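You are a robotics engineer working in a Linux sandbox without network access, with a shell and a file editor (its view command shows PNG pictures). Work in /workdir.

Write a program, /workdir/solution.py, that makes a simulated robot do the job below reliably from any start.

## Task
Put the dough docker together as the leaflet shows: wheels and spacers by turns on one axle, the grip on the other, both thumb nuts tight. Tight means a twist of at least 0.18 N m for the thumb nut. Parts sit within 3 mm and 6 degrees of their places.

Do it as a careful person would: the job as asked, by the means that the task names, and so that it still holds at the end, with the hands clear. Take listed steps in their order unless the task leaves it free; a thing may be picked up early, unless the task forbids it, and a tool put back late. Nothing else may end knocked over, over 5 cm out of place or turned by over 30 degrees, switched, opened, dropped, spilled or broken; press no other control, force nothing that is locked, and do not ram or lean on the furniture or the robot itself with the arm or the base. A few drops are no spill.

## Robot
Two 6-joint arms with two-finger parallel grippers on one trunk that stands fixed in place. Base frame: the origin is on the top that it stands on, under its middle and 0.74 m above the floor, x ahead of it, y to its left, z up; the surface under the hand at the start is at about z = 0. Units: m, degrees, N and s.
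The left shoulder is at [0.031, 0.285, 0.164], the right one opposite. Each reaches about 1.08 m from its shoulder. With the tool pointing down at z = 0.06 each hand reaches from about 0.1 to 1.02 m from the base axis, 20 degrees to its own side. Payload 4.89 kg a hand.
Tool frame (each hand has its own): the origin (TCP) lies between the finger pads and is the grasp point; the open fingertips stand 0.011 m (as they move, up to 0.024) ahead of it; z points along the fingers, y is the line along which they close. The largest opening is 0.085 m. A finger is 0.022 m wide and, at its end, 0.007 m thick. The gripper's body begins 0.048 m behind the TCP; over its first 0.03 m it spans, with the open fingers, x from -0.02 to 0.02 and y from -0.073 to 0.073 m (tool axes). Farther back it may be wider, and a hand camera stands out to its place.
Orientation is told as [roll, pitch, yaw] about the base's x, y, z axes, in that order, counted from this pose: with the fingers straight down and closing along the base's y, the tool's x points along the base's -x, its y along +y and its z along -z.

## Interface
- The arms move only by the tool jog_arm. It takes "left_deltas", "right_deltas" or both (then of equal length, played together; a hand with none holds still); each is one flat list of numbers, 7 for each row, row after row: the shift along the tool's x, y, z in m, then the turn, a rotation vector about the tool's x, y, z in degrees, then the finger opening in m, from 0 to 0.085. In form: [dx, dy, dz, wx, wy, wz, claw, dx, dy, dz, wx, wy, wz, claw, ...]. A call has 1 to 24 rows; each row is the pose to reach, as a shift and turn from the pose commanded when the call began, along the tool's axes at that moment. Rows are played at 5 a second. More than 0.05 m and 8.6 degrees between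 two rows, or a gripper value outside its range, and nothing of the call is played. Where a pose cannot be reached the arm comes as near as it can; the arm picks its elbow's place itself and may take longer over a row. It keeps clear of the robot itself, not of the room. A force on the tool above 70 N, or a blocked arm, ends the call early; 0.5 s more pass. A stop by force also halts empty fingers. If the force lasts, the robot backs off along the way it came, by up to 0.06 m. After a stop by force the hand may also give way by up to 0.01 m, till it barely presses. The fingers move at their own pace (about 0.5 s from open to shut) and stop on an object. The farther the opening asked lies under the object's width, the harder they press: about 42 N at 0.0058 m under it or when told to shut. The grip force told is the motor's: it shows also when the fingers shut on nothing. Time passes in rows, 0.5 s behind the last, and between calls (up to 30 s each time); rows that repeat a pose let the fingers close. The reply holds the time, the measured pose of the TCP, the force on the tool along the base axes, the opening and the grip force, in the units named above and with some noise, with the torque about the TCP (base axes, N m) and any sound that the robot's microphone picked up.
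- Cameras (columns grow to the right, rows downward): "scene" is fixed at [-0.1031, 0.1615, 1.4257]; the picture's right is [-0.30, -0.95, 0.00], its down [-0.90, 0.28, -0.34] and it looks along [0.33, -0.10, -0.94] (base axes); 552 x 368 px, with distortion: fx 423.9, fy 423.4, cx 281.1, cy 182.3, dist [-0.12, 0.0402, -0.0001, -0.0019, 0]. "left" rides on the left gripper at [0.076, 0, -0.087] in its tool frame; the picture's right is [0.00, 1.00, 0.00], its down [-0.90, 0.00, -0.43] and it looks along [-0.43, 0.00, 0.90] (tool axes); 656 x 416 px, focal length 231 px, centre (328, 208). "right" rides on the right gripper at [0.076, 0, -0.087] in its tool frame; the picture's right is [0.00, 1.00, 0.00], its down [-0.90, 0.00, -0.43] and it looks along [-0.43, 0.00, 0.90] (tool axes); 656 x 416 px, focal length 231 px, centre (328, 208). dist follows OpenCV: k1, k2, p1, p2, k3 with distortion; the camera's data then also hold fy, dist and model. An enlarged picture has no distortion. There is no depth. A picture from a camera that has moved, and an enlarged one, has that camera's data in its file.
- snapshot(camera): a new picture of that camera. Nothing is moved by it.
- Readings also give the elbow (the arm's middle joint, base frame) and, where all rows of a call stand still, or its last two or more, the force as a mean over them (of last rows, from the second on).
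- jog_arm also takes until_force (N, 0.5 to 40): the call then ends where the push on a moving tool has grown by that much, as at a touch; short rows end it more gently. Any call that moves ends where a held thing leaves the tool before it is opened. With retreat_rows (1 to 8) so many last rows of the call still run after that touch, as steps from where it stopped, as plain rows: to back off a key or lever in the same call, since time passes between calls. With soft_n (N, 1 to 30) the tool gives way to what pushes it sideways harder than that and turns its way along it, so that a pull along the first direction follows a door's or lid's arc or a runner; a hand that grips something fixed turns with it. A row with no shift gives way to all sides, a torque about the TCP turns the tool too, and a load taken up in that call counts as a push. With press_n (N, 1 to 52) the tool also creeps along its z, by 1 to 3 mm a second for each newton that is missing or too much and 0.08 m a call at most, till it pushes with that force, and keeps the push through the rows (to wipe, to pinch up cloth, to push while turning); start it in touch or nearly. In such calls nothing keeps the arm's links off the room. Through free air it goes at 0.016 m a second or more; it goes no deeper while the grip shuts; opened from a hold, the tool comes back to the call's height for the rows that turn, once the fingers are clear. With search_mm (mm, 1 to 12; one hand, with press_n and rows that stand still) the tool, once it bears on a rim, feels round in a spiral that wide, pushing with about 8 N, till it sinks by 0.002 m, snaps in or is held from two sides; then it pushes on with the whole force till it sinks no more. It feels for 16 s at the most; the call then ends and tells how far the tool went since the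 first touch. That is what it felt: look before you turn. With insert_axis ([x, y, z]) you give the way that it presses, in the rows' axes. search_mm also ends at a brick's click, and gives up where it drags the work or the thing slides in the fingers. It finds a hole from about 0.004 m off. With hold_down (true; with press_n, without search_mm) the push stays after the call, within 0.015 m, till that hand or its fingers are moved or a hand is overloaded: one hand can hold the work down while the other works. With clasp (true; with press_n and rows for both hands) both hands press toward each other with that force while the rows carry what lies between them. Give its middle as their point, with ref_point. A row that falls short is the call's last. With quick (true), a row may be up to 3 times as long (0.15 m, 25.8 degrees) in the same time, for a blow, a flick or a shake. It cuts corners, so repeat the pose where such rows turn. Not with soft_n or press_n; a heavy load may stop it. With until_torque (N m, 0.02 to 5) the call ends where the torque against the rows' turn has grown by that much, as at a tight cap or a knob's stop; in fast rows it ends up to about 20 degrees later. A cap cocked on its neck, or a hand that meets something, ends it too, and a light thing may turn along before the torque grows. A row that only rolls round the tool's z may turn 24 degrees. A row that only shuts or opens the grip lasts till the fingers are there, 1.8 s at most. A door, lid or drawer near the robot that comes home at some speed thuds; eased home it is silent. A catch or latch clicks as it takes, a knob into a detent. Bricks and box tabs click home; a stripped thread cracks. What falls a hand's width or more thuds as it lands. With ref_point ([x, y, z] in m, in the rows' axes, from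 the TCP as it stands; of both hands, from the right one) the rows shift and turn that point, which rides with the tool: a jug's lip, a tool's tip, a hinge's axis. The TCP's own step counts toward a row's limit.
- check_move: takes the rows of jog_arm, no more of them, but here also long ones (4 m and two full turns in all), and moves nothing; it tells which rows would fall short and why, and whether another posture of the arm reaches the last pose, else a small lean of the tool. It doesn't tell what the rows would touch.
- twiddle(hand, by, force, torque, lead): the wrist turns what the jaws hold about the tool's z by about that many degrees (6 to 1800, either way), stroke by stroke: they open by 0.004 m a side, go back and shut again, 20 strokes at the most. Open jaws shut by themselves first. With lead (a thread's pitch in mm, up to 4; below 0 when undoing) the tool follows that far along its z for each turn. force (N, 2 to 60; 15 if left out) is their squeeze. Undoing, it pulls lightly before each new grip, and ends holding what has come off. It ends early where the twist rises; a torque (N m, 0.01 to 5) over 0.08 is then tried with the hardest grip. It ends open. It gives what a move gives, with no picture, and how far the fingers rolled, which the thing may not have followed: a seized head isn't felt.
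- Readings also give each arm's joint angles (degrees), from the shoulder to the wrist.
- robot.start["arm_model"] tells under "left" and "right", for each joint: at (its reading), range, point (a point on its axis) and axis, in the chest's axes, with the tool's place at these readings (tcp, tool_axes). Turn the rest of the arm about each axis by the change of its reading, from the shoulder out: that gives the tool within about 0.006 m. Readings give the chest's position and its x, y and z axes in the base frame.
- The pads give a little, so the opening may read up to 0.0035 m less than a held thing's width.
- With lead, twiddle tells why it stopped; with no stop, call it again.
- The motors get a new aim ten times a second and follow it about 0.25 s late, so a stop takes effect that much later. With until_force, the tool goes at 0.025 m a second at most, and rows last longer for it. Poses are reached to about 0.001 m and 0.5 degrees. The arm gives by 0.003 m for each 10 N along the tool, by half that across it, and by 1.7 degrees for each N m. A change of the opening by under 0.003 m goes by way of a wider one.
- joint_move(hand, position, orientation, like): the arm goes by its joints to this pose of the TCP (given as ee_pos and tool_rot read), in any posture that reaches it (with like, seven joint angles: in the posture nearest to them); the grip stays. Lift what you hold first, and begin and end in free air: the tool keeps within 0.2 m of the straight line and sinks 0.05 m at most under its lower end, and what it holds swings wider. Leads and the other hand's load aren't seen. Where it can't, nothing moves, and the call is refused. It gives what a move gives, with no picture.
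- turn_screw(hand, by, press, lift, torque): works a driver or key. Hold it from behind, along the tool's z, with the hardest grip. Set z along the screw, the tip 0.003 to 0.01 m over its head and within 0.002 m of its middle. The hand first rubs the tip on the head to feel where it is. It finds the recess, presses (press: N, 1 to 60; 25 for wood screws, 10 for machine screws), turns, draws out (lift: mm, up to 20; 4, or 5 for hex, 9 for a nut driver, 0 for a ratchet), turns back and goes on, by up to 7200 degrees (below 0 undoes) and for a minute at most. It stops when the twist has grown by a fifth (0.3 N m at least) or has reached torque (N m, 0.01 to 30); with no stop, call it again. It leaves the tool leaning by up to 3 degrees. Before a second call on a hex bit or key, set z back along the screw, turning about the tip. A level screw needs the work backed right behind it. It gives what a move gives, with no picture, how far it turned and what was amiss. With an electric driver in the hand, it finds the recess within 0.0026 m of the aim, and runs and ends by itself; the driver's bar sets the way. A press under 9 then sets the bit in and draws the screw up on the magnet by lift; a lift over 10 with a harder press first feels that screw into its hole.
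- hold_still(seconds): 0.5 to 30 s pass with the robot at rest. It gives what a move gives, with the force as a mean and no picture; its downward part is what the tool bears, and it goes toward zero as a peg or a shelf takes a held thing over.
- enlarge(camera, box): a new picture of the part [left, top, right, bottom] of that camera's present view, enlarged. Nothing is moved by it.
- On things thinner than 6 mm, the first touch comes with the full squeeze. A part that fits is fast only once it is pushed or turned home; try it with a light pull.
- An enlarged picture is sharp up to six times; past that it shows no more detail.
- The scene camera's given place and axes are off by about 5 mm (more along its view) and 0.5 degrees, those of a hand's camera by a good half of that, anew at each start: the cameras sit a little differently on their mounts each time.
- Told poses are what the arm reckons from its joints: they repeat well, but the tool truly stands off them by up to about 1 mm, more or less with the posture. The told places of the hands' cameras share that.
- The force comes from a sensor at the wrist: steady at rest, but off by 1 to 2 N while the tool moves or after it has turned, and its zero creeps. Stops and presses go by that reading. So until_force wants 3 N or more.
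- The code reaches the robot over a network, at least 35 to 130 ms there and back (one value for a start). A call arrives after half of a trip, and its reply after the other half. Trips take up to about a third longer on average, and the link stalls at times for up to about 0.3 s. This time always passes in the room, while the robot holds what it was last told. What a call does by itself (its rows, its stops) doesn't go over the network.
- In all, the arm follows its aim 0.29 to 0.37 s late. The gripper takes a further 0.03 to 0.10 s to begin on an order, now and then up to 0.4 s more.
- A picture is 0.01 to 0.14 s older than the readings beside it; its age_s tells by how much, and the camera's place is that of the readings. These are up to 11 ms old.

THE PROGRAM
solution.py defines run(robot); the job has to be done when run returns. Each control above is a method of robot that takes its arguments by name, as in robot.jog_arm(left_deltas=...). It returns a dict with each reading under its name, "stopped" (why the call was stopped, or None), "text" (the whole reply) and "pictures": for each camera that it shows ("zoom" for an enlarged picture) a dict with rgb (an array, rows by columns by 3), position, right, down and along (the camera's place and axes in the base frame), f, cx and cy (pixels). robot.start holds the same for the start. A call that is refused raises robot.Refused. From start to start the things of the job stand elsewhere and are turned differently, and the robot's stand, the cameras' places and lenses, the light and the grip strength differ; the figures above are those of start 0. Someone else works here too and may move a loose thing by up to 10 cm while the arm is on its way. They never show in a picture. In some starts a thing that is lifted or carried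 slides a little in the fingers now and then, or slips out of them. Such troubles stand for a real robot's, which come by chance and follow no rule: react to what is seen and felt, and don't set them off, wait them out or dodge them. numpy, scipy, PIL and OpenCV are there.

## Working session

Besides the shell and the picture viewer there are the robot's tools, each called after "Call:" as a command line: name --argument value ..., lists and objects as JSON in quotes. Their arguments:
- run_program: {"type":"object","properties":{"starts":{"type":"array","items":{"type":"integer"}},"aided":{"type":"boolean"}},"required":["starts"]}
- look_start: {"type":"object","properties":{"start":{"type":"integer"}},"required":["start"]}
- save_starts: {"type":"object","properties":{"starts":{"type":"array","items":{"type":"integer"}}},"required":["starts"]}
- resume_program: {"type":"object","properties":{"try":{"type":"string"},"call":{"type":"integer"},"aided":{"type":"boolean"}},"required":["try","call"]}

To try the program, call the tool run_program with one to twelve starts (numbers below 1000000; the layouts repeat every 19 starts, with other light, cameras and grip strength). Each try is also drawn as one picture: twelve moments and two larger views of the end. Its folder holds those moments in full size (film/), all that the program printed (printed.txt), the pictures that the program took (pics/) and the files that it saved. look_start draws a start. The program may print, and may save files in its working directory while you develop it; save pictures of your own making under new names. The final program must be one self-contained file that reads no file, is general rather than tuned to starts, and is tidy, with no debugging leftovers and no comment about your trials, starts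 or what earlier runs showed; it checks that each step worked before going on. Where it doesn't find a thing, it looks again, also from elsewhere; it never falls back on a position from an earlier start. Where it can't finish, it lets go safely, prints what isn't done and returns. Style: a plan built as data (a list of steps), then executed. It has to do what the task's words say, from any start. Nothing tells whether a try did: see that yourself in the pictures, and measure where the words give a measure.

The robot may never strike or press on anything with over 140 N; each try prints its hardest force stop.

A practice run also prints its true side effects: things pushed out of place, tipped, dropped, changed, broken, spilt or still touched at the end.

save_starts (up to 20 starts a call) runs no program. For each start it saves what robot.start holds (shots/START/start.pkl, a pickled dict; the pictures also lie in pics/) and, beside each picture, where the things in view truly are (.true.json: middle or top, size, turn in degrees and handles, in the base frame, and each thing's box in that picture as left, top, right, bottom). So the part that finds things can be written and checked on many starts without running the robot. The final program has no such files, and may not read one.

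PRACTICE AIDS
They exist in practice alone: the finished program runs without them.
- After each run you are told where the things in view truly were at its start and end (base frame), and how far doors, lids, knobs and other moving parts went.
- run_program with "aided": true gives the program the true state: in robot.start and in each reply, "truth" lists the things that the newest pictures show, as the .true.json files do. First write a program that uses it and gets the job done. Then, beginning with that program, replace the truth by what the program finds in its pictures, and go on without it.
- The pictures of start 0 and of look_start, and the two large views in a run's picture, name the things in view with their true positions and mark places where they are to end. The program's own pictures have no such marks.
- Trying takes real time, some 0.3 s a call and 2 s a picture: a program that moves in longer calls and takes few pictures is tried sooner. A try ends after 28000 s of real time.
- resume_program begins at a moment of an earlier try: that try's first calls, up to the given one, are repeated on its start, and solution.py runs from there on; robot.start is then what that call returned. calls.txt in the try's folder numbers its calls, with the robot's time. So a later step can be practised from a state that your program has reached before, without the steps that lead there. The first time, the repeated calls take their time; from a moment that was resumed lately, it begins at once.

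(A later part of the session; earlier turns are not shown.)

View /workdir/tmp/ends.png

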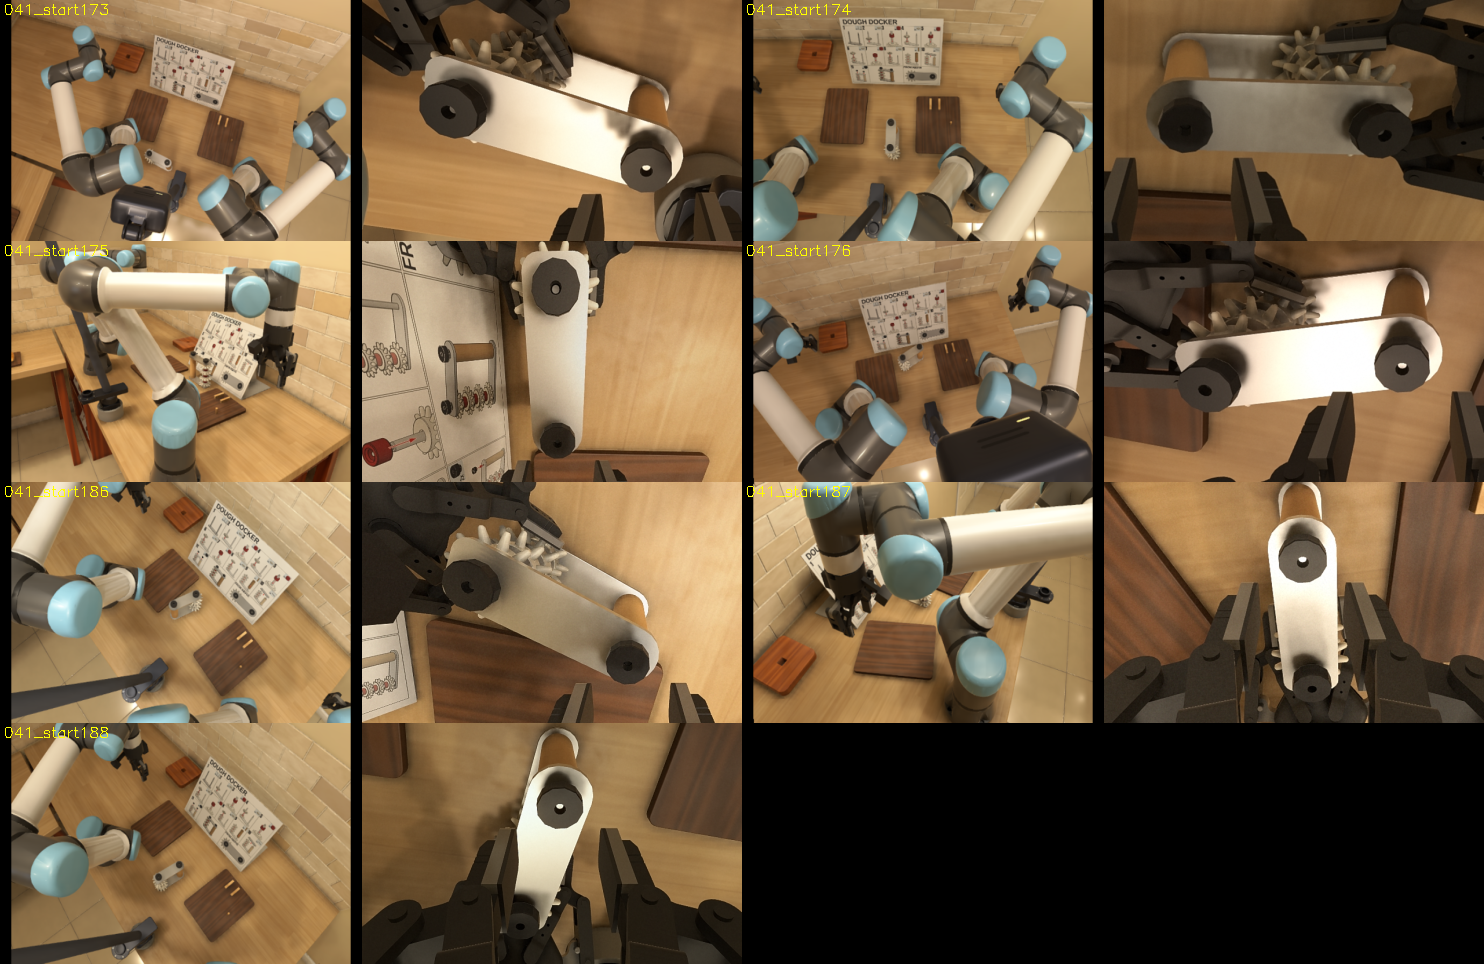

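Call:
run_program --starts '[177,178,179,180,181,182,183,184,185,189,190,191]'

```text
start 177: the program ran to its end; ended at 769 s after 517 calls; force stops 0; side effects: none; picture: runs/042_start177/film.png
truly, at the start (base frame, m): docker frame middle [0.421, 0.036, 0.063], turned -143.0 degrees; spiked wheel middle [0.289, 0.368, 0.015], turned 59.0 degrees; spacer middle [0.132, -0.083, 0.007], turned -118.0 degrees; spiked wheel middle [0.234, 0.216, 0.02], turned 157.0 degrees; spiked wheel middle [0.412, 0.331, 0.02], turned -167.0 degrees; spacer middle [0.208, -0.261, 0.01], turned 91.0 degrees; spiked wheel middle [0.411, 0.156, 0.02], turned 100.0 degrees; side plate middle [0.44, -0.165, 0.027], turned -90.0 degrees; thumb nut middle [0.332, -0.056, 0.008], turned -81.0 degrees; dough docker leaflet middle [0.605, 0.03, 0.133], turned -90.0 degrees; drying board middle [0.343, 0.253, 0.006], turned -93.0 degrees
truly, at the end (base frame, m): docker frame middle [0.42, 0.032, 0.063], turned -146.0 degrees; spiked wheel middle [0.46, 0.059, 0.1], turned 92.0 degrees; spacer middle [0.46, 0.059, 0.056], turned -27.0 degrees; spiked wheel middle [0.46, 0.059, 0.071], turned 110.0 degrees; spacer middle [0.46, 0.059, 0.027], turned -72.0 degrees; spiked wheel middle [0.46, 0.059, 0.042], turned 140.0 degrees; spiked wheel middle [0.46, 0.059, 0.013], turned 18.0 degrees; wooden grip middle [0.38, 0.005, 0.057], turned -152.0 degrees; side plate middle [0.42, 0.033, 0.112], turned -146.0 degrees; thumb nut middle [0.38, 0.006, 0.122], turned -51.0 degrees; thumb nut middle [0.46, 0.059, 0.122], turned 163.0 degrees; drying board middle [0.343, 0.253, 0.006], turned -93.0 degrees; rack foot middle [0.645, 0.45, 0.013], turned -90.0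 degrees; drying board middle [0.355, -0.18, 0.019], turned -90.0 degrees
done, slide on: wheel, wheel axle, 5 mm up
done, slide on: spacer, wheel axle, 21 mm up
done, slide on: wheel, wheel axle, 34 mm up
done, slide on: spacer, wheel axle, 50 mm up
done, slide on: wheel, wheel axle, 63 mm up
done, slide on: spacer, wheel axle, 79 mm up
done, slide on: wheel, wheel axle, 92 mm up
done, slide on: grip, grip axle, 5 mm up
done, slide on: side plate, axles, 109 mm up
done, screw on: nut, wheel axle, 114 mm up
done, screw on: nut, grip axle, 114 mm up

start 178: the program ran to its end; ended at 825 s after 515 calls; force stops 0; side effects: none; picture: runs/042_start178/film.png
truly, at the start (base frame, m): docker frame middle [0.198, 0.032, 0.063], turned 59.0 degrees; spiked wheel middle [0.207, 0.247, 0.02], turned -120.0 degrees; spacer middle [0.07, -0.03, 0.007], turned -22.0 degrees; spiked wheel middle [0.158, 0.159, 0.016], turned -99.0 degrees; spacer middle [0.07, -0.186, 0.007], turned -124.0 degrees; spiked wheel middle [0.385, 0.281, 0.02], turned -151.0 degrees; spacer middle [0.133, -0.212, 0.007], turned -128.0 degrees; spiked wheel middle [0.337, 0.162, 0.02], turned -110.0 degrees; wooden grip middle [0.334, -0.372, 0.014], turned -171.0 degrees; side plate middle [0.382, -0.179, 0.027], turned -87.0 degrees; thumb nut middle [0.261, -0.138, 0.02], turned -73.0 degrees; thumb nut middle [0.251, -0.195, 0.02], turned 41.0 degrees; dough docker leaflet middle [0.555, 0.03, 0.133], turned -90.0 degrees; drying board middle [0.298, -0.198, 0.019], turned -87.0 degrees; drying board middle [0.302, 0.243, 0.006], turned -97.0 degrees
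truly, at the end (base frame, m): docker frame middle [0.2, 0.033, 0.063], turned 53.0 degrees; spiked wheel middle [0.171, -0.005, 0.071], turned -109.0 degrees; spiked wheel middle [0.171, -0.005, 0.1], turned -124.0 degrees; spiked wheel middle [0.171, -0.005, 0.013], turned -157.0 degrees; spiked wheel middle [0.172, -0.005, 0.042], turned -113.0 degrees; wooden grip middle [0.229, 0.072, 0.057], turned -158.0 degrees; side plate middle [0.201, 0.033, 0.112], turned 54.0 degrees; thumb nut middle [0.171, -0.006, 0.122], turned 1.0 degrees; thumb nut middle [0.229, 0.071, 0.122], turned 46.0 degrees; drying board middle [0.302, 0.243, 0.006], turned -97.0 degrees; rack foot middle [0.595, 0.45, 0.013], turned -90.0 degrees; drying board middle [0.298, -0.198, 0.019], turned -87.0 degrees
done, slide on: wheel, wheel axle, 5 mm up
done, slide on: spacer, wheel axle, 21 mm up
done, slide on: wheel, wheel axle, 34 mm up
done, slide on: spacer, wheel axle, 50 mm up
done, slide on: wheel, wheel axle, 63 mm up
done, slide on: spacer, wheel axle, 79 mm up
done, slide on: wheel, wheel axle, 92 mm up
done, slide on: grip, grip axle, 5 mm up
done, slide on: side plate, axles, 109 mm up
done, screw on: nut, wheel axle, 114 mm up
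done, screw on: nut, grip axle, 114 mm up

start 179: the program ran to its end; ended at 799 s after 540 calls; force stops 0; side effects: none; picture: runs/042_start179/film.png
truly, at the start (base frame, m): docker frame middle [0.308, -0.039, 0.063], turned 0.0 degrees; spiked wheel middle [0.305, 0.337, 0.008], turned 85.0 degrees; spacer middle [0.269, -0.094, 0.01], turned -12.0 degrees; spiked wheel middle [0.182, 0.199, 0.008], turned -79.0 degrees; spiked wheel middle [0.332, 0.206, 0.02], turned -88.0 degrees; spacer middle [0.169, -0.272, 0.007], turned -123.0 degrees; spiked wheel middle [0.339, 0.107, 0.02], turned 4.0 degrees; wooden grip middle [0.36, -0.272, 0.064], turned -91.0 degrees; side plate middle [0.446, -0.204, 0.027], turned -91.0 degrees; thumb nut middle [0.358, -0.122, 0.02], turned -133.0 degrees; thumb nut middle [0.333, -0.172, 0.02], turned -109.0 degrees; dough docker leaflet middle [0.606, -0.016, 0.133], turned -90.0 degrees; drying board middle [0.361, -0.217, 0.019], turned -91.0 degrees; drying board middle [0.361, 0.179, 0.006], turned -88.0 degrees
truly, at the end (base frame, m): docker frame middle [0.307, -0.038, 0.063], turned -2.0 degrees; spiked wheel middle [0.259, -0.036, 0.071], turned 123.0 degrees; spiked wheel middle [0.259, -0.036, 0.1], turned 2.0 degrees; spacer middle [0.259, -0.036, 0.027], turned 172.0 degrees; spiked wheel middle [0.259, -0.036, 0.042], turned -45.0 degrees; spiked wheel middle [0.259, -0.036, 0.013], turned 11.0 degrees; wooden grip middle [0.355, -0.04, 0.057], turned -43.0 degrees; side plate middle [0.307, -0.038, 0.112], turned -2.0 degrees; thumb nut middle [0.259, -0.036, 0.122], turned -136.0 degrees; thumb nut middle [0.355, -0.04, 0.122], turned -179.0 degrees; drying board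 middle [0.361, -0.217, 0.019], turned -91.0 degrees; drying board middle [0.361, 0.179, 0.006], turned -88.0 degrees
done, slide on: wheel, wheel axle, 5 mm up
done, slide on: spacer, wheel axle, 21 mm up
done, slide on: wheel, wheel axle, 34 mm up
done, slide on: spacer, wheel axle, 50 mm up
done, slide on: wheel, wheel axle, 63 mm up
done, slide on: spacer, wheel axle, 79 mm up
done, slide on: wheel, wheel axle, 92 mm up
done, slide on: grip, grip axle, 5 mm up
done, slide on: side plate, axles, 109 mm up
done, screw on: nut, wheel axle, 114 mm up
done, screw on: nut, grip axle, 114 mm up

start 180: the program ran to its end; ended at 949 s after 617 calls; force stops 0; side effects: none; picture: runs/042_start180/film.png
truly, at the start (base frame, m): docker frame middle [0.158, 0.06, 0.063], turned -14.0 degrees; spiked wheel middle [0.278, 0.422, 0.01], turned 171.0 degrees; spacer middle [0.313, 0.083, 0.007], turned 124.0 degrees; spiked wheel middle [0.271, 0.21, 0.02], turned 79.0 degrees; spacer middle [0.309, 0.026, 0.007], turned 147.0 degrees; spiked wheel middle [0.358, 0.39, 0.016], turned -24.0 degrees; spacer middle [0.246, -0.166, 0.019], turned -166.0 degrees; spiked wheel middle [0.379, 0.228, 0.02], turned -70.0 degrees; wooden grip middle [0.33, -0.18, 0.064], turned 39.0 degrees; side plate middle [0.434, -0.11, 0.027], turned -86.0 degrees; thumb nut middle [0.355, -0.062, 0.02], turned -172.0 degrees; thumb nut middle [0.335, -0.125, 0.02], turned -86.0 degrees; dough docker leaflet middle [0.606, 0.084, 0.133], turned -88.0 degrees; drying board middle [0.342, 0.283, 0.006], turned -100.0 degrees; drying board middle [0.35, -0.131, 0.019], turned -86.0 degrees; rack foot middle [0.645, 0.5, 0.013], turned -90.0 degrees
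truly, at the end (base frame, m): docker frame middle [0.158, 0.061, 0.063], turned -15.0 degrees; spiked wheel middle [0.112, 0.073, 0.071], turned 150.0 degrees; spacer middle [0.112, 0.073, 0.085], turned 94.0 degrees; spiked wheel middle [0.112, 0.073, 0.042], turned 46.0 degrees; spacer middle [0.112, 0.073, 0.027], turned 118.0 degrees; spiked wheel middle [0.112, 0.073, 0.1], turned -16.0 degrees; spacer middle [0.112, 0.073, 0.056], turned 118.0 degrees; spiked wheel middle [0.112, 0.073, 0.013], turned -61.0 degrees; wooden grip middle [0.205, 0.048, 0.057], turned 82.0 degrees; side plate middle [0.157, 0.06, 0.112], turned -15.0 degrees; thumb nut middle [0.204, 0.048, 0.122], turned -48.0 degrees; thumb nut middle [0.111, 0.073, 0.122], turned -32.0 degrees; drying board middle [0.342, 0.283, 0.006], turned -100.0 degrees; rack foot middle [0.645, 0.5, 0.013], turned -90.0 degrees; drying board middle [0.35, -0.131, 0.019], turned -86.0 degrees
done, slide on: wheel, wheel axle, 5 mm up
done, slide on: spacer, wheel axle, 21 mm up
done, slide on: wheel, wheel axle, 34 mm up
done, slide on: spacer, wheel axle, 50 mm up
done, slide on: wheel, wheel axle, 63 mm up
done, slide on: spacer, wheel axle, 79 mm up
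done, slide on: wheel, wheel axle, 92 mm up
done, slide on: grip, grip axle, 5 mm up
slide on: side plate, axles, 109 mm up: the right hand did not arrive: stopped in row 18 (right hand): the held thing left the tool; the commanded pose is now the measured one
slide on: side plate, axles, 109 mm up: the right hand did not arrive: it fell short
done, slide on: side plate, axles, 109 mm up
done, screw on: nut, wheel axle, 114 mm up
done, screw on: nut, grip axle, 114 mm up

start 181: the program ran to its end; ended at 1199 s after 781 calls; force stops 0; side effects: none; picture: runs/042_start181/film.png
truly, at the start (base frame, m): docker frame middle [0.194, 0.116, 0.063], turned -95.0 degrees; spiked wheel middle [0.236, 0.4, 0.02], turned -33.0 degrees; spacer middle [0.084, 0.067, 0.007], turned 114.0 degrees; spiked wheel middle [0.319, 0.232, 0.016], turned -64.0 degrees; spacer middle [0.302, -0.125, 0.019], turned -119.0 degrees; spiked wheel middle [0.395, 0.401, 0.02], turned 17.0 degrees; spacer middle [0.283, -0.166, 0.019], turned 16.0 degrees; spiked wheel middle [0.447, 0.274, 0.02], turned -119.0 degrees; wooden grip middle [0.357, -0.172, 0.064], turned -127.0 degrees; side plate middle [0.432, -0.076, 0.027], turned -90.0 degrees; thumb nut middle [0.332, -0.026, 0.02], turned -90.0 degrees; thumb nut middle [0.332, -0.084, 0.02], turned -90.0 degrees; dough docker leaflet middle [0.605, 0.13, 0.133], turned -90.0 degrees; drying board middle [0.355, 0.34, 0.006], turned -90.0 degrees; rack foot middle [0.645, 0.55, 0.013], turned -90.0 degrees; drying board middle [0.346, -0.091, 0.019], turned -90.0 degrees
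truly, at the end (base frame, m): docker frame middle [0.194, 0.115, 0.063], turned -99.0 degrees; spiked wheel middle [0.201, 0.162, 0.071], turned -39.0 degrees; spiked wheel middle [0.201, 0.162, 0.1], turned -39.0 degrees; spiked wheel middle [0.201, 0.162, 0.042], turned -37.0 degrees; spiked wheel middle [0.201, 0.162, 0.013], turned -116.0 degrees; wooden grip middle [0.186, 0.067, 0.057], turned -149.0 degrees; side plate middle [0.193, 0.114, 0.112], turned -99.0 degrees; thumb nut middle [0.202, 0.162, 0.122], turned 24.0 degrees; thumb nut middle [0.186, 0.067, 0.122], turned -17.0 degrees; drying board middle [0.355, 0.34, 0.006], turned -90.0 degrees; rack foot middle [0.645, 0.55, 0.013], turned -90.0 degrees
done, slide on: wheel, wheel axle, 5 mm up
done, slide on: spacer, wheel axle, 21 mm up
done, slide on: wheel, wheel axle, 34 mm up
done, slide on: spacer, wheel axle, 50 mm up
done, slide on: wheel, wheel axle, 63 mm up
done, slide on: spacer, wheel axle, 79 mm up
done, slide on: wheel, wheel axle, 92 mm up
done, slide on: grip, grip axle, 5 mm up
slide on: side plate, axles, 109 mm up: the right hand did not arrive: stopped in row 10 (right hand): the held thing left the tool; the commanded pose is now the measured one
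slide on: side plate, axles, 109 mm up: the left hand did not arrive: stopped in row 6 (left hand): the held thing left the tool; the commanded pose is now the measured one
done, slide on: side plate, axles, 109 mm up
screw on: nut, wheel axle, 114 mm up: the nut does not go on
screw on: nut, wheel axle, 114 mm up: the nut does not go on
done, screw on: nut, wheel axle, 114 mm up
done, screw on: nut, grip axle, 114 mm up

start 182: the program ran to its end; ended at 869 s after 590 calls; force stops 0; side effects: none; picture: runs/042_start182/film.png
truly, at the start (base frame, m): docker frame middle [0.265, 0.038, 0.063], turned 171.0 degrees; spiked wheel middle [0.215, 0.34, 0.011], turned -157.0 degrees; spacer middle [0.224, -0.108, 0.012], turned 24.0 degrees; spiked wheel middle [0.191, 0.208, 0.008], turned 176.0 degrees; spacer middle [0.184, -0.035, 0.007], turned 90.0 degrees; spiked wheel middle [0.359, 0.38, 0.008], turned 16.0 degrees; spacer middle [0.194, -0.258, 0.007], turned -83.0 degrees; spiked wheel middle [0.386, 0.289, 0.02], turned -147.0 degrees; wooden grip middle [0.317, -0.218, 0.064], turned 59.0 degrees; side plate middle [0.445, -0.147, 0.027], turned -87.0 degrees; thumb nut middle [0.302, -0.049, 0.008], turned -123.0 degrees; thumb nut middle [0.366, -0.151, 0.02], turned 33.0 degrees; dough docker leaflet middle [0.604, 0.027, 0.133], turned -89.0 degrees; drying board middle [0.363, 0.249, 0.006], turned -91.0 degrees; rack foot middle [0.645, 0.45, 0.013], turned -90.0 degrees; drying board middle [0.361, -0.166, 0.019], turned -87.0 degrees
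truly, at the end (base frame, m): docker frame middle [0.262, 0.037, 0.063], turned 168.0 degrees; spiked wheel middle [0.309, 0.027, 0.1], turned -72.0 degrees; spiked wheel middle [0.309, 0.027, 0.042], turned -86.0 degrees; spiked wheel middle [0.309, 0.027, 0.071], turned 19.0 degrees; spiked wheel middle [0.309, 0.027, 0.013], turned -131.0 degrees; wooden grip middle [0.215, 0.047, 0.057], turned 101.0 degrees; side plate middle [0.262, 0.038, 0.112], turned 168.0 degrees; thumb nut middle [0.309, 0.027, 0.122], turned -105.0 degrees; thumb nut middle [0.215, 0.048, 0.122], turned 110.0 degrees; drying board middle [0.363, 0.249, 0.006], turned -91.0 degrees; rack foot middle [0.645, 0.45, 0.013], turned -90.0 degrees; drying board middle [0.361, -0.166, 0.019], turned -87.0 degrees
done, slide on: wheel, wheel axle, 5 mm up
done, slide on: spacer, wheel axle, 21 mm up
done, slide on: wheel, wheel axle, 34 mm up
slide on: spacer, wheel axle, 50 mm up: the fingers did not shut on the spacer
done, slide on: spacer, wheel axle, 50 mm up
done, slide on: wheel, wheel axle, 63 mm up
done, slide on: spacer, wheel axle, 79 mm up
done, slide on: wheel, wheel axle, 92 mm up
done, slide on: grip, grip axle, 5 mm up
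done, slide on: side plate, axles, 109 mm up
done, screw on: nut, wheel axle, 114 mm up
done, screw on: nut, grip axle, 114 mm up

start 183: the program ran to its end; ended at 810 s after 523 calls; force stops 0; side effects: none; picture: runs/042_start183/film.png
truly, at the start (base frame, m): docker frame middle [0.256, -0.031, 0.063], turned 93.0 degrees; spiked wheel middle [0.268, 0.284, 0.02], turned 144.0 degrees; spacer middle [0.202, -0.181, 0.007], turned -135.0 degrees; spiked wheel middle [0.254, 0.1, 0.02], turned 136.0 degrees; spacer middle [0.233, -0.235, 0.019], turned 50.0 degrees; spiked wheel middle [0.427, 0.265, 0.02], turned 45.0 degrees; spacer middle [0.168, -0.176, 0.007], turned -69.0 degrees; spiked wheel middle [0.438, 0.098, 0.02], turned -128.0 degrees; wooden grip middle [0.3, -0.292, 0.064], turned 180.0 degrees; side plate middle [0.44, -0.215, 0.027], turned -90.0 degrees; thumb nut middle [0.401, -0.109, 0.008], turned -123.0 degrees; thumb nut middle [0.317, -0.229, 0.02], turned -149.0 degrees; dough docker leaflet middle [0.605, -0.02, 0.133], turned -90.0 degrees; drying board middle [0.355, -0.23, 0.019], turned -90.0 degrees; rack foot middle [0.645, 0.4, 0.013], turned -90.0 degrees; drying board middle [0.353, 0.193, 0.006], turned -88.0 degrees
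truly, at the end (base frame, m): docker frame middle [0.257, -0.03, 0.063], turned 90.0 degrees; spiked wheel middle [0.257, -0.078, 0.071], turned 170.0 degrees; spacer middle [0.257, -0.078, 0.056], turned -118.0 degrees; spiked wheel middle [0.256, -0.078, 0.013], turned 150.0 degrees; spiked wheel middle [0.257, -0.078, 0.042], turned 62.0 degrees; spacer middle [0.256, -0.078, 0.027], turned -66.0 degrees; spiked wheel middle [0.257, -0.078, 0.1], turned -131.0 degrees; wooden grip middle [0.257, 0.018, 0.057], turned 178.0 degrees; side plate middle [0.257, -0.03, 0.112], turned 90.0 degrees; thumb nut middle [0.257, 0.018, 0.122], turned -148.0 degrees; thumb nut middle [0.257, -0.078, 0.122], turned -144.0 degrees; drying board middle [0.355, -0.23, 0.019], turned -90.0 degrees; drying board middle [0.353, 0.193, 0.006], turned -88.0 degrees; rack foot middle [0.645, 0.4, 0.013], turned -90.0 degrees
done, slide on: wheel, wheel axle, 5 mm up
done, slide on: spacer, wheel axle, 21 mm up
done, slide on: wheel, wheel axle, 34 mm up
done, slide on: spacer, wheel axle, 50 mm up
done, slide on: wheel, wheel axle, 63 mm up
done, slide on: spacer, wheel axle, 79 mm up
done, slide on: wheel, wheel axle, 92 mm up
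done, slide on: grip, grip axle, 5 mm up
done, slide on: side plate, axles, 109 mm up
done, screw on: nut, wheel axle, 114 mm up
done, screw on: nut, grip axle, 114 mm up

start 184: the program ran to its end; ended at 1101 s after 784 calls; force stops 0; side effects: none; picture: runs/042_start184/film.png
truly, at the start (base frame, m): docker frame middle [0.182, 0.003, 0.063], turned 171.0 degrees; spiked wheel middle [0.2, 0.283, 0.008], turned 121.0 degrees; spacer middle [0.33, -0.065, 0.007], turned -30.0 degrees; spiked wheel middle [0.182, 0.183, 0.008], turned -64.0 degrees; spacer middle [0.161, -0.182, 0.007], turned 128.0 degrees; spiked wheel middle [0.376, 0.31, 0.014], turned 160.0 degrees; spiked wheel middle [0.363, 0.181, 0.02], turned -21.0 degrees; wooden grip middle [0.324, -0.335, 0.064], turned -125.0 degrees; side plate middle [0.445, -0.229, 0.027], turned -89.0 degrees; thumb nut middle [0.376, -0.163, 0.02], turned 65.0 degrees; thumb nut middle [0.314, -0.251, 0.02], turned -26.0 degrees; dough docker leaflet middle [0.602, -0.048, 0.133], turned -90.0 degrees; drying board middle [0.355, 0.19, 0.006], turned -90.0 degrees; rack foot middle [0.645, 0.4, 0.013], turned -90.0 degrees; drying board middle [0.36, -0.245, 0.019], turned -89.0 degrees
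truly, at the end (base frame, m): docker frame middle [0.182, 0.005, 0.063], turned 169.0 degrees; spiked wheel middle [0.229, -0.004, 0.042], turned 35.0 degrees; spacer middle [0.229, -0.004, 0.027], turned -98.0 degrees; spiked wheel middle [0.229, -0.004, 0.071], turned -12.0 degrees; spacer middle [0.229, -0.004, 0.085], turned 171.0 degrees; spiked wheel middle [0.229, -0.004, 0.1], turned 153.0 degrees; spacer middle [0.229, -0.004, 0.056], turned 158.0 degrees; spiked wheel middle [0.229, -0.004, 0.013], turned 20.0 degrees; wooden grip middle [0.135, 0.013, 0.057], turned -131.0 degrees; side plate middle [0.182, 0.005, 0.111], turned 169.0 degrees; thumb nut middle [0.135, 0.014, 0.122], turned -33.0 degrees; thumb nut middle [0.229, -0.004, 0.122], turned -50.0 degrees; drying board middle [0.36, -0.245, 0.019], turned -89.0 degrees; drying board middle [0.355, 0.19, 0.006], turned -90.0 degrees; rack foot middle [0.645, 0.4, 0.013], turned -90.0 degrees
done, slide on: wheel, wheel axle, 5 mm up
done, slide on: spacer, wheel axle, 21 mm up
slide on: wheel, wheel axle, 34 mm up: the left hand did not arrive: stopped in row 8 (left hand): the held thing left the tool; the commanded pose is now the measured one
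done, slide on: wheel, wheel axle, 34 mm up
done, slide on: spacer, wheel axle, 50 mm up
done, slide on: wheel, wheel axle, 63 mm up
done, slide on: spacer, wheel axle, 79 mm up
done, slide on: wheel, wheel axle, 92 mm up
done, slide on: grip, grip axle, 5 mm up
done, slide on: side plate, axles, 109 mm up
done, screw on: nut, wheel axle, 114 mm up
done, screw on: nut, grip axle, 114 mm up

start 185: the program ran to its end; ended at 821 s after 518 calls; force stops 0; side effects: none; picture: runs/042_start185/film.png
truly, at the start (base frame, m): docker frame middle [0.179, 0.036, 0.063], turned -157.0 degrees; spiked wheel middle [0.209, 0.369, 0.016], turned -128.0 degrees; spacer middle [0.094, -0.058, 0.007], turned 165.0 degrees; spiked wheel middle [0.166, 0.224, 0.02], turned 120.0 degrees; spacer middle [0.093, -0.122, 0.007], turned 176.0 degrees; spiked wheel middle [0.369, 0.362, 0.01], turned -79.0 degrees; spacer middle [0.198, -0.224, 0.019], turned 35.0 degrees; spiked wheel middle [0.342, 0.187, 0.02], turned 19.0 degrees; wooden grip middle [0.295, -0.257, 0.064], turned 26.0 degrees; side plate middle [0.39, -0.165, 0.027], turned -90.0 degrees; thumb nut middle [0.288, -0.089, 0.02], turned -27.0 degrees; thumb nut middle [0.302, -0.185, 0.02], turned -134.0 degrees; dough docker leaflet middle [0.557, 0.044, 0.133], turned -92.0 degrees; drying board middle [0.305, -0.18, 0.019], turned -90.0 degrees; drying board middle [0.285, 0.246, 0.006], turned -99.0 degrees; rack foot middle [0.595, 0.45, 0.013], turned -90.0 degrees
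truly, at the end (base frame, m): docker frame middle [0.183, 0.035, 0.063], turned -160.0 degrees; spiked wheel middle [0.228, 0.051, 0.1], turned -129.0 degrees; spiked wheel middle [0.228, 0.051, 0.042], turned 66.0 degrees; spiked wheel middle [0.228, 0.051, 0.071], turned 126.0 degrees; spacer middle [0.228, 0.051, 0.085], turned 100.0 degrees; spiked wheel middle [0.228, 0.051, 0.013], turned 95.0 degrees; side plate middle [0.183, 0.035, 0.112], turned -160.0 degrees; thumb nut middle [0.138, 0.019, 0.122], turned 14.0 degrees; thumb nut middle [0.228, 0.051, 0.122], turned -34.0 degrees; drying board middle [0.285, 0.246, 0.006], turned -99.0 degrees; rack foot middle [0.595, 0.45, 0.013], turned -90.0 degrees; drying board middle [0.305, -0.18, 0.019], turned -90.0 degrees
done, slide on: wheel, wheel axle, 5 mm up
done, slide on: spacer, wheel axle, 21 mm up
done, slide on: wheel, wheel axle, 34 mm up
done, slide on: spacer, wheel axle, 50 mm up
done, slide on: wheel, wheel axle, 63 mm up
done, slide on: spacer, wheel axle, 79 mm up
done, slide on: wheel, wheel axle, 92 mm up
done, slide on: grip, grip axle, 5 mm up
done, slide on: side plate, axles, 109 mm up
done, screw on: nut, wheel axle, 114 mm up
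done, screw on: nut, grip axle, 114 mm up

start 189: the program ran to its end; ended at 805 s after 513 calls; force stops 0; side effects: none; picture: runs/042_start189/film.png
truly, at the start (base frame, m): docker frame middle [0.375, 0.16, 0.063], turned -48.0 degrees; spiked wheel middle [0.225, 0.442, 0.016], turned -71.0 degrees; spacer middle [0.259, 0.004, 0.019], turned -136.0 degrees; spiked wheel middle [0.232, 0.311, 0.02], turned -164.0 degrees; spacer middle [0.258, -0.126, 0.019], turned 14.0 degrees; spiked wheel middle [0.381, 0.428, 0.02], turned -131.0 degrees; spacer middle [0.174, -0.194, 0.007], turned 143.0 degrees; spiked wheel middle [0.371, 0.3, 0.02], turned -60.0 degrees; wooden grip middle [0.394, -0.175, 0.064], turned 133.0 degrees; side plate middle [0.44, -0.065, 0.027], turned -90.0 degrees; thumb nut middle [0.288, 0.03, 0.012], turned -156.0 degrees; thumb nut middle [0.33, -0.024, 0.02], turned -62.0 degrees; dough docker leaflet middle [0.607, 0.13, 0.133], turned -92.0 degrees; drying board middle [0.355, -0.08, 0.019], turned -90.0 degrees; rack foot middle [0.645, 0.55, 0.013], turned -90.0 degrees; drying board middle [0.354, 0.349, 0.006], turned -93.0 degrees
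truly, at the end (base frame, m): docker frame middle [0.373, 0.159, 0.063], turned -50.0 degrees; spiked wheel middle [0.343, 0.196, 0.1], turned -48.0 degrees; spiked wheel middle [0.343, 0.196, 0.013], turned -168.0 degrees; spiked wheel middle [0.343, 0.196, 0.071], turned -153.0 degrees; spiked wheel middle [0.342, 0.196, 0.042], turned -64.0 degrees; wooden grip middle [0.404, 0.122, 0.057], turned 153.0 degrees; side plate middle [0.373, 0.16, 0.112], turned -50.0 degrees; thumb nut middle [0.404, 0.122, 0.122], turned -98.0 degrees; thumb nut middle [0.342, 0.196, 0.122], turned -71.0 degrees; drying board middle [0.354, 0.349, 0.006], turned -93.0 degrees; rack foot middle [0.645, 0.55, 0.013], turned -90.0 degrees
done, slide on: wheel, wheel axle, 5 mm up
done, slide on: spacer, wheel axle, 21 mm up
done, slide on: wheel, wheel axle, 34 mm up
done, slide on: spacer, wheel axle, 50 mm up
done, slide on: wheel, wheel axle, 63 mm up
done, slide on: spacer, wheel axle, 79 mm up
done, slide on: wheel, wheel axle, 92 mm up
done, slide on: grip, grip axle, 5 mm up
done, slide on: side plate, axles, 109 mm up
done, screw on: nut, wheel axle, 114 mm up
done, screw on: nut, grip axle, 114 mm up

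start 190: the program ran to its end; ended at 1652 s after 1001 calls; force stops 0; side effects: none; picture: runs/042_start190/film.png
truly, at the start (base frame, m): docker frame middle [0.251, 0.029, 0.063], turned -100.0 degrees; spiked wheel middle [0.293, 0.357, 0.02], turned 64.0 degrees; spacer middle [0.179, -0.15, 0.007], turned -137.0 degrees; spiked wheel middle [0.211, 0.171, 0.02], turned 73.0 degrees; spacer middle [0.3, -0.148, 0.019], turned 77.0 degrees; spiked wheel middle [0.39, 0.348, 0.02], turned -158.0 degrees; spacer middle [0.146, -0.092, 0.007], turned 116.0 degrees; spiked wheel middle [0.346, 0.178, 0.02], turned 5.0 degrees; wooden grip middle [0.326, -0.348, 0.014], turned -1.0 degrees; side plate middle [0.44, -0.165, 0.027], turned -90.0 degrees; thumb nut middle [0.382, -0.098, 0.02], turned -129.0 degrees; thumb nut middle [0.389, -0.145, 0.02], turned -78.0 degrees; rack foot middle [0.645, 0.45, 0.013], turned -90.0 degrees; dough docker leaflet middle [0.605, 0.03, 0.133], turned -90.0 degrees; drying board middle [0.355, -0.18, 0.019], turned -90.0 degrees; drying board middle [0.339, 0.254, 0.006], turned -95.0 degrees
truly, at the end (base frame, m): docker frame middle [0.25, 0.029, 0.063], turned -99.0 degrees; spiked wheel middle [0.257, 0.076, 0.013], turned 51.0 degrees; spiked wheel middle [0.209, 0.047, 0.008], turned -69.0 degrees; spiked wheel middle [0.258, 0.077, 0.042], turned -129.0 degrees; spacer middle [0.258, 0.077, 0.085], turned 108.0 degrees; spiked wheel middle [0.258, 0.076, 0.071], turned -9.0 degrees; wooden grip middle [0.326, -0.348, 0.014], turned -1.0 degrees; side plate middle [0.44, -0.165, 0.027], turned -90.0 degrees; thumb nut middle [0.382, -0.098, 0.02], turned -129.0 degrees; thumb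 nut middle [0.389, -0.145, 0.02], turned -78.0 degrees; drying board middle [0.339, 0.254, 0.006], turned -95.0 degrees; rack foot middle [0.645, 0.45, 0.013], turned -90.0 degrees; drying board middle [0.355, -0.18, 0.019], turned -90.0 degrees
done, slide on: wheel, wheel axle, 5 mm up
done, slide on: spacer, wheel axle, 21 mm up
slide on: wheel, wheel axle, 34 mm up: the left hand did not arrive: stopped in row 6 (left hand): the held thing left the tool; the commanded pose is now the measured one
slide on: wheel, wheel axle, 34 mm up: the wheel has been moved
done, slide on: wheel, wheel axle, 34 mm up
done, slide on: spacer, wheel axle, 50 mm up
done, slide on: wheel, wheel axle, 63 mm up
done, slide on: spacer, wheel axle, 79 mm up
slide on: wheel, wheel axle, 92 mm up: no wheel was found
slide on: wheel, wheel axle, 92 mm up: no wheel was found
slide on: wheel, wheel axle, 92 mm up: no wheel was found
slide on: wheel, wheel axle, 92 mm up: no wheel was found
slide on: wheel, wheel axle, 92 mm up: no wheel was found
slide on: wheel, wheel axle, 92 mm up: the wheel is not where it was
slide on: wheel, wheel axle, 92 mm up: no wheel was found
slide on: wheel, wheel axle, 92 mm up: no wheel was found
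NOT done, slide on: wheel, wheel axle, 92 mm up
NOT done, slide on: grip, grip axle, 5 mm up
NOT done, slide on: side plate, axles, 109 mm up
NOT done, screw on: nut, wheel axle, 114 mm up
NOT done, screw on: nut, grip axle, 114 mm up

start 191: the program ran to its end; ended at 821 s after 507 calls; force stops 0; side effects: none; picture: runs/042_start191/film.png
truly, at the start (base frame, m): docker frame middle [0.215, 0.055, 0.063], turned 164.0 degrees; spiked wheel middle [0.235, 0.356, 0.016], turned 176.0 degrees; spacer middle [0.163, -0.107, 0.01], turned -64.0 degrees; spiked wheel middle [0.125, 0.208, 0.008], turned 49.0 degrees; spacer middle [0.221, -0.166, 0.019], turned -88.0 degrees; spiked wheel middle [0.352, 0.252, 0.02], turned 114.0 degrees; spacer middle [0.113, -0.171, 0.007], turned 168.0 degrees; spiked wheel middle [0.313, 0.158, 0.02], turned -123.0 degrees; wooden grip middle [0.404, -0.25, 0.064], turned 17.0 degrees; side plate middle [0.391, -0.147, 0.027], turned -88.0 degrees; thumb nut middle [0.333, -0.073, 0.02], turned 83.0 degrees; thumb nut middle [0.282, -0.173, 0.02], turned 8.0 degrees; dough docker leaflet middle [0.554, 0.039, 0.133], turned -88.0 degrees; rack foot middle [0.595, 0.45, 0.013], turned -90.0 degrees; drying board middle [0.306, -0.165, 0.019], turned -88.0 degrees
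truly, at the end (base frame, m): docker frame middle [0.215, 0.058, 0.063], turned 163.0 degrees; spiked wheel middle [0.261, 0.043, 0.1], turned 136.0 degrees; spiked wheel middle [0.261, 0.043, 0.071], turned 152.0 degrees; spacer middle [0.261, 0.043, 0.027], turned -99.0 degrees; spiked wheel middle [0.261, 0.044, 0.042], turned 15.0 degrees; spacer middle [0.261, 0.043, 0.056], turned 148.0 degrees; spiked wheel middle [0.262, 0.044, 0.013], turned -77.0 degrees; wooden grip middle [0.17, 0.071, 0.057], turned -19.0 degrees; side plate middle [0.215, 0.058, 0.112], turned 163.0 degrees; thumb nut middle [0.169, 0.072, 0.122], turned 49.0 degrees; thumb nut middle [0.261, 0.043, 0.122], turned 113.0 degrees; rack foot middle [0.595, 0.45, 0.013], turned -90.0 degrees; drying board middle [0.291, 0.237, 0.006], turned -99.0 degrees; drying board middle [0.306, -0.165, 0.019], turned -88.0 degrees
done, slide on: wheel, wheel axle, 5 mm up
done, slide on: spacer, wheel axle, 21 mm up
done, slide on: wheel, wheel axle, 34 mm up
done, slide on: spacer, wheel axle, 50 mm up
done, slide on: wheel, wheel axle, 63 mm up
done, slide on: spacer, wheel axle, 79 mm up
done, slide on: wheel, wheel axle, 92 mm up
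done, slide on: grip, grip axle, 5 mm up
done, slide on: side plate, axles, 109 mm up
done, screw on: nut, wheel axle, 114 mm up
done, screw on: nut, grip axle, 114 mm up
```

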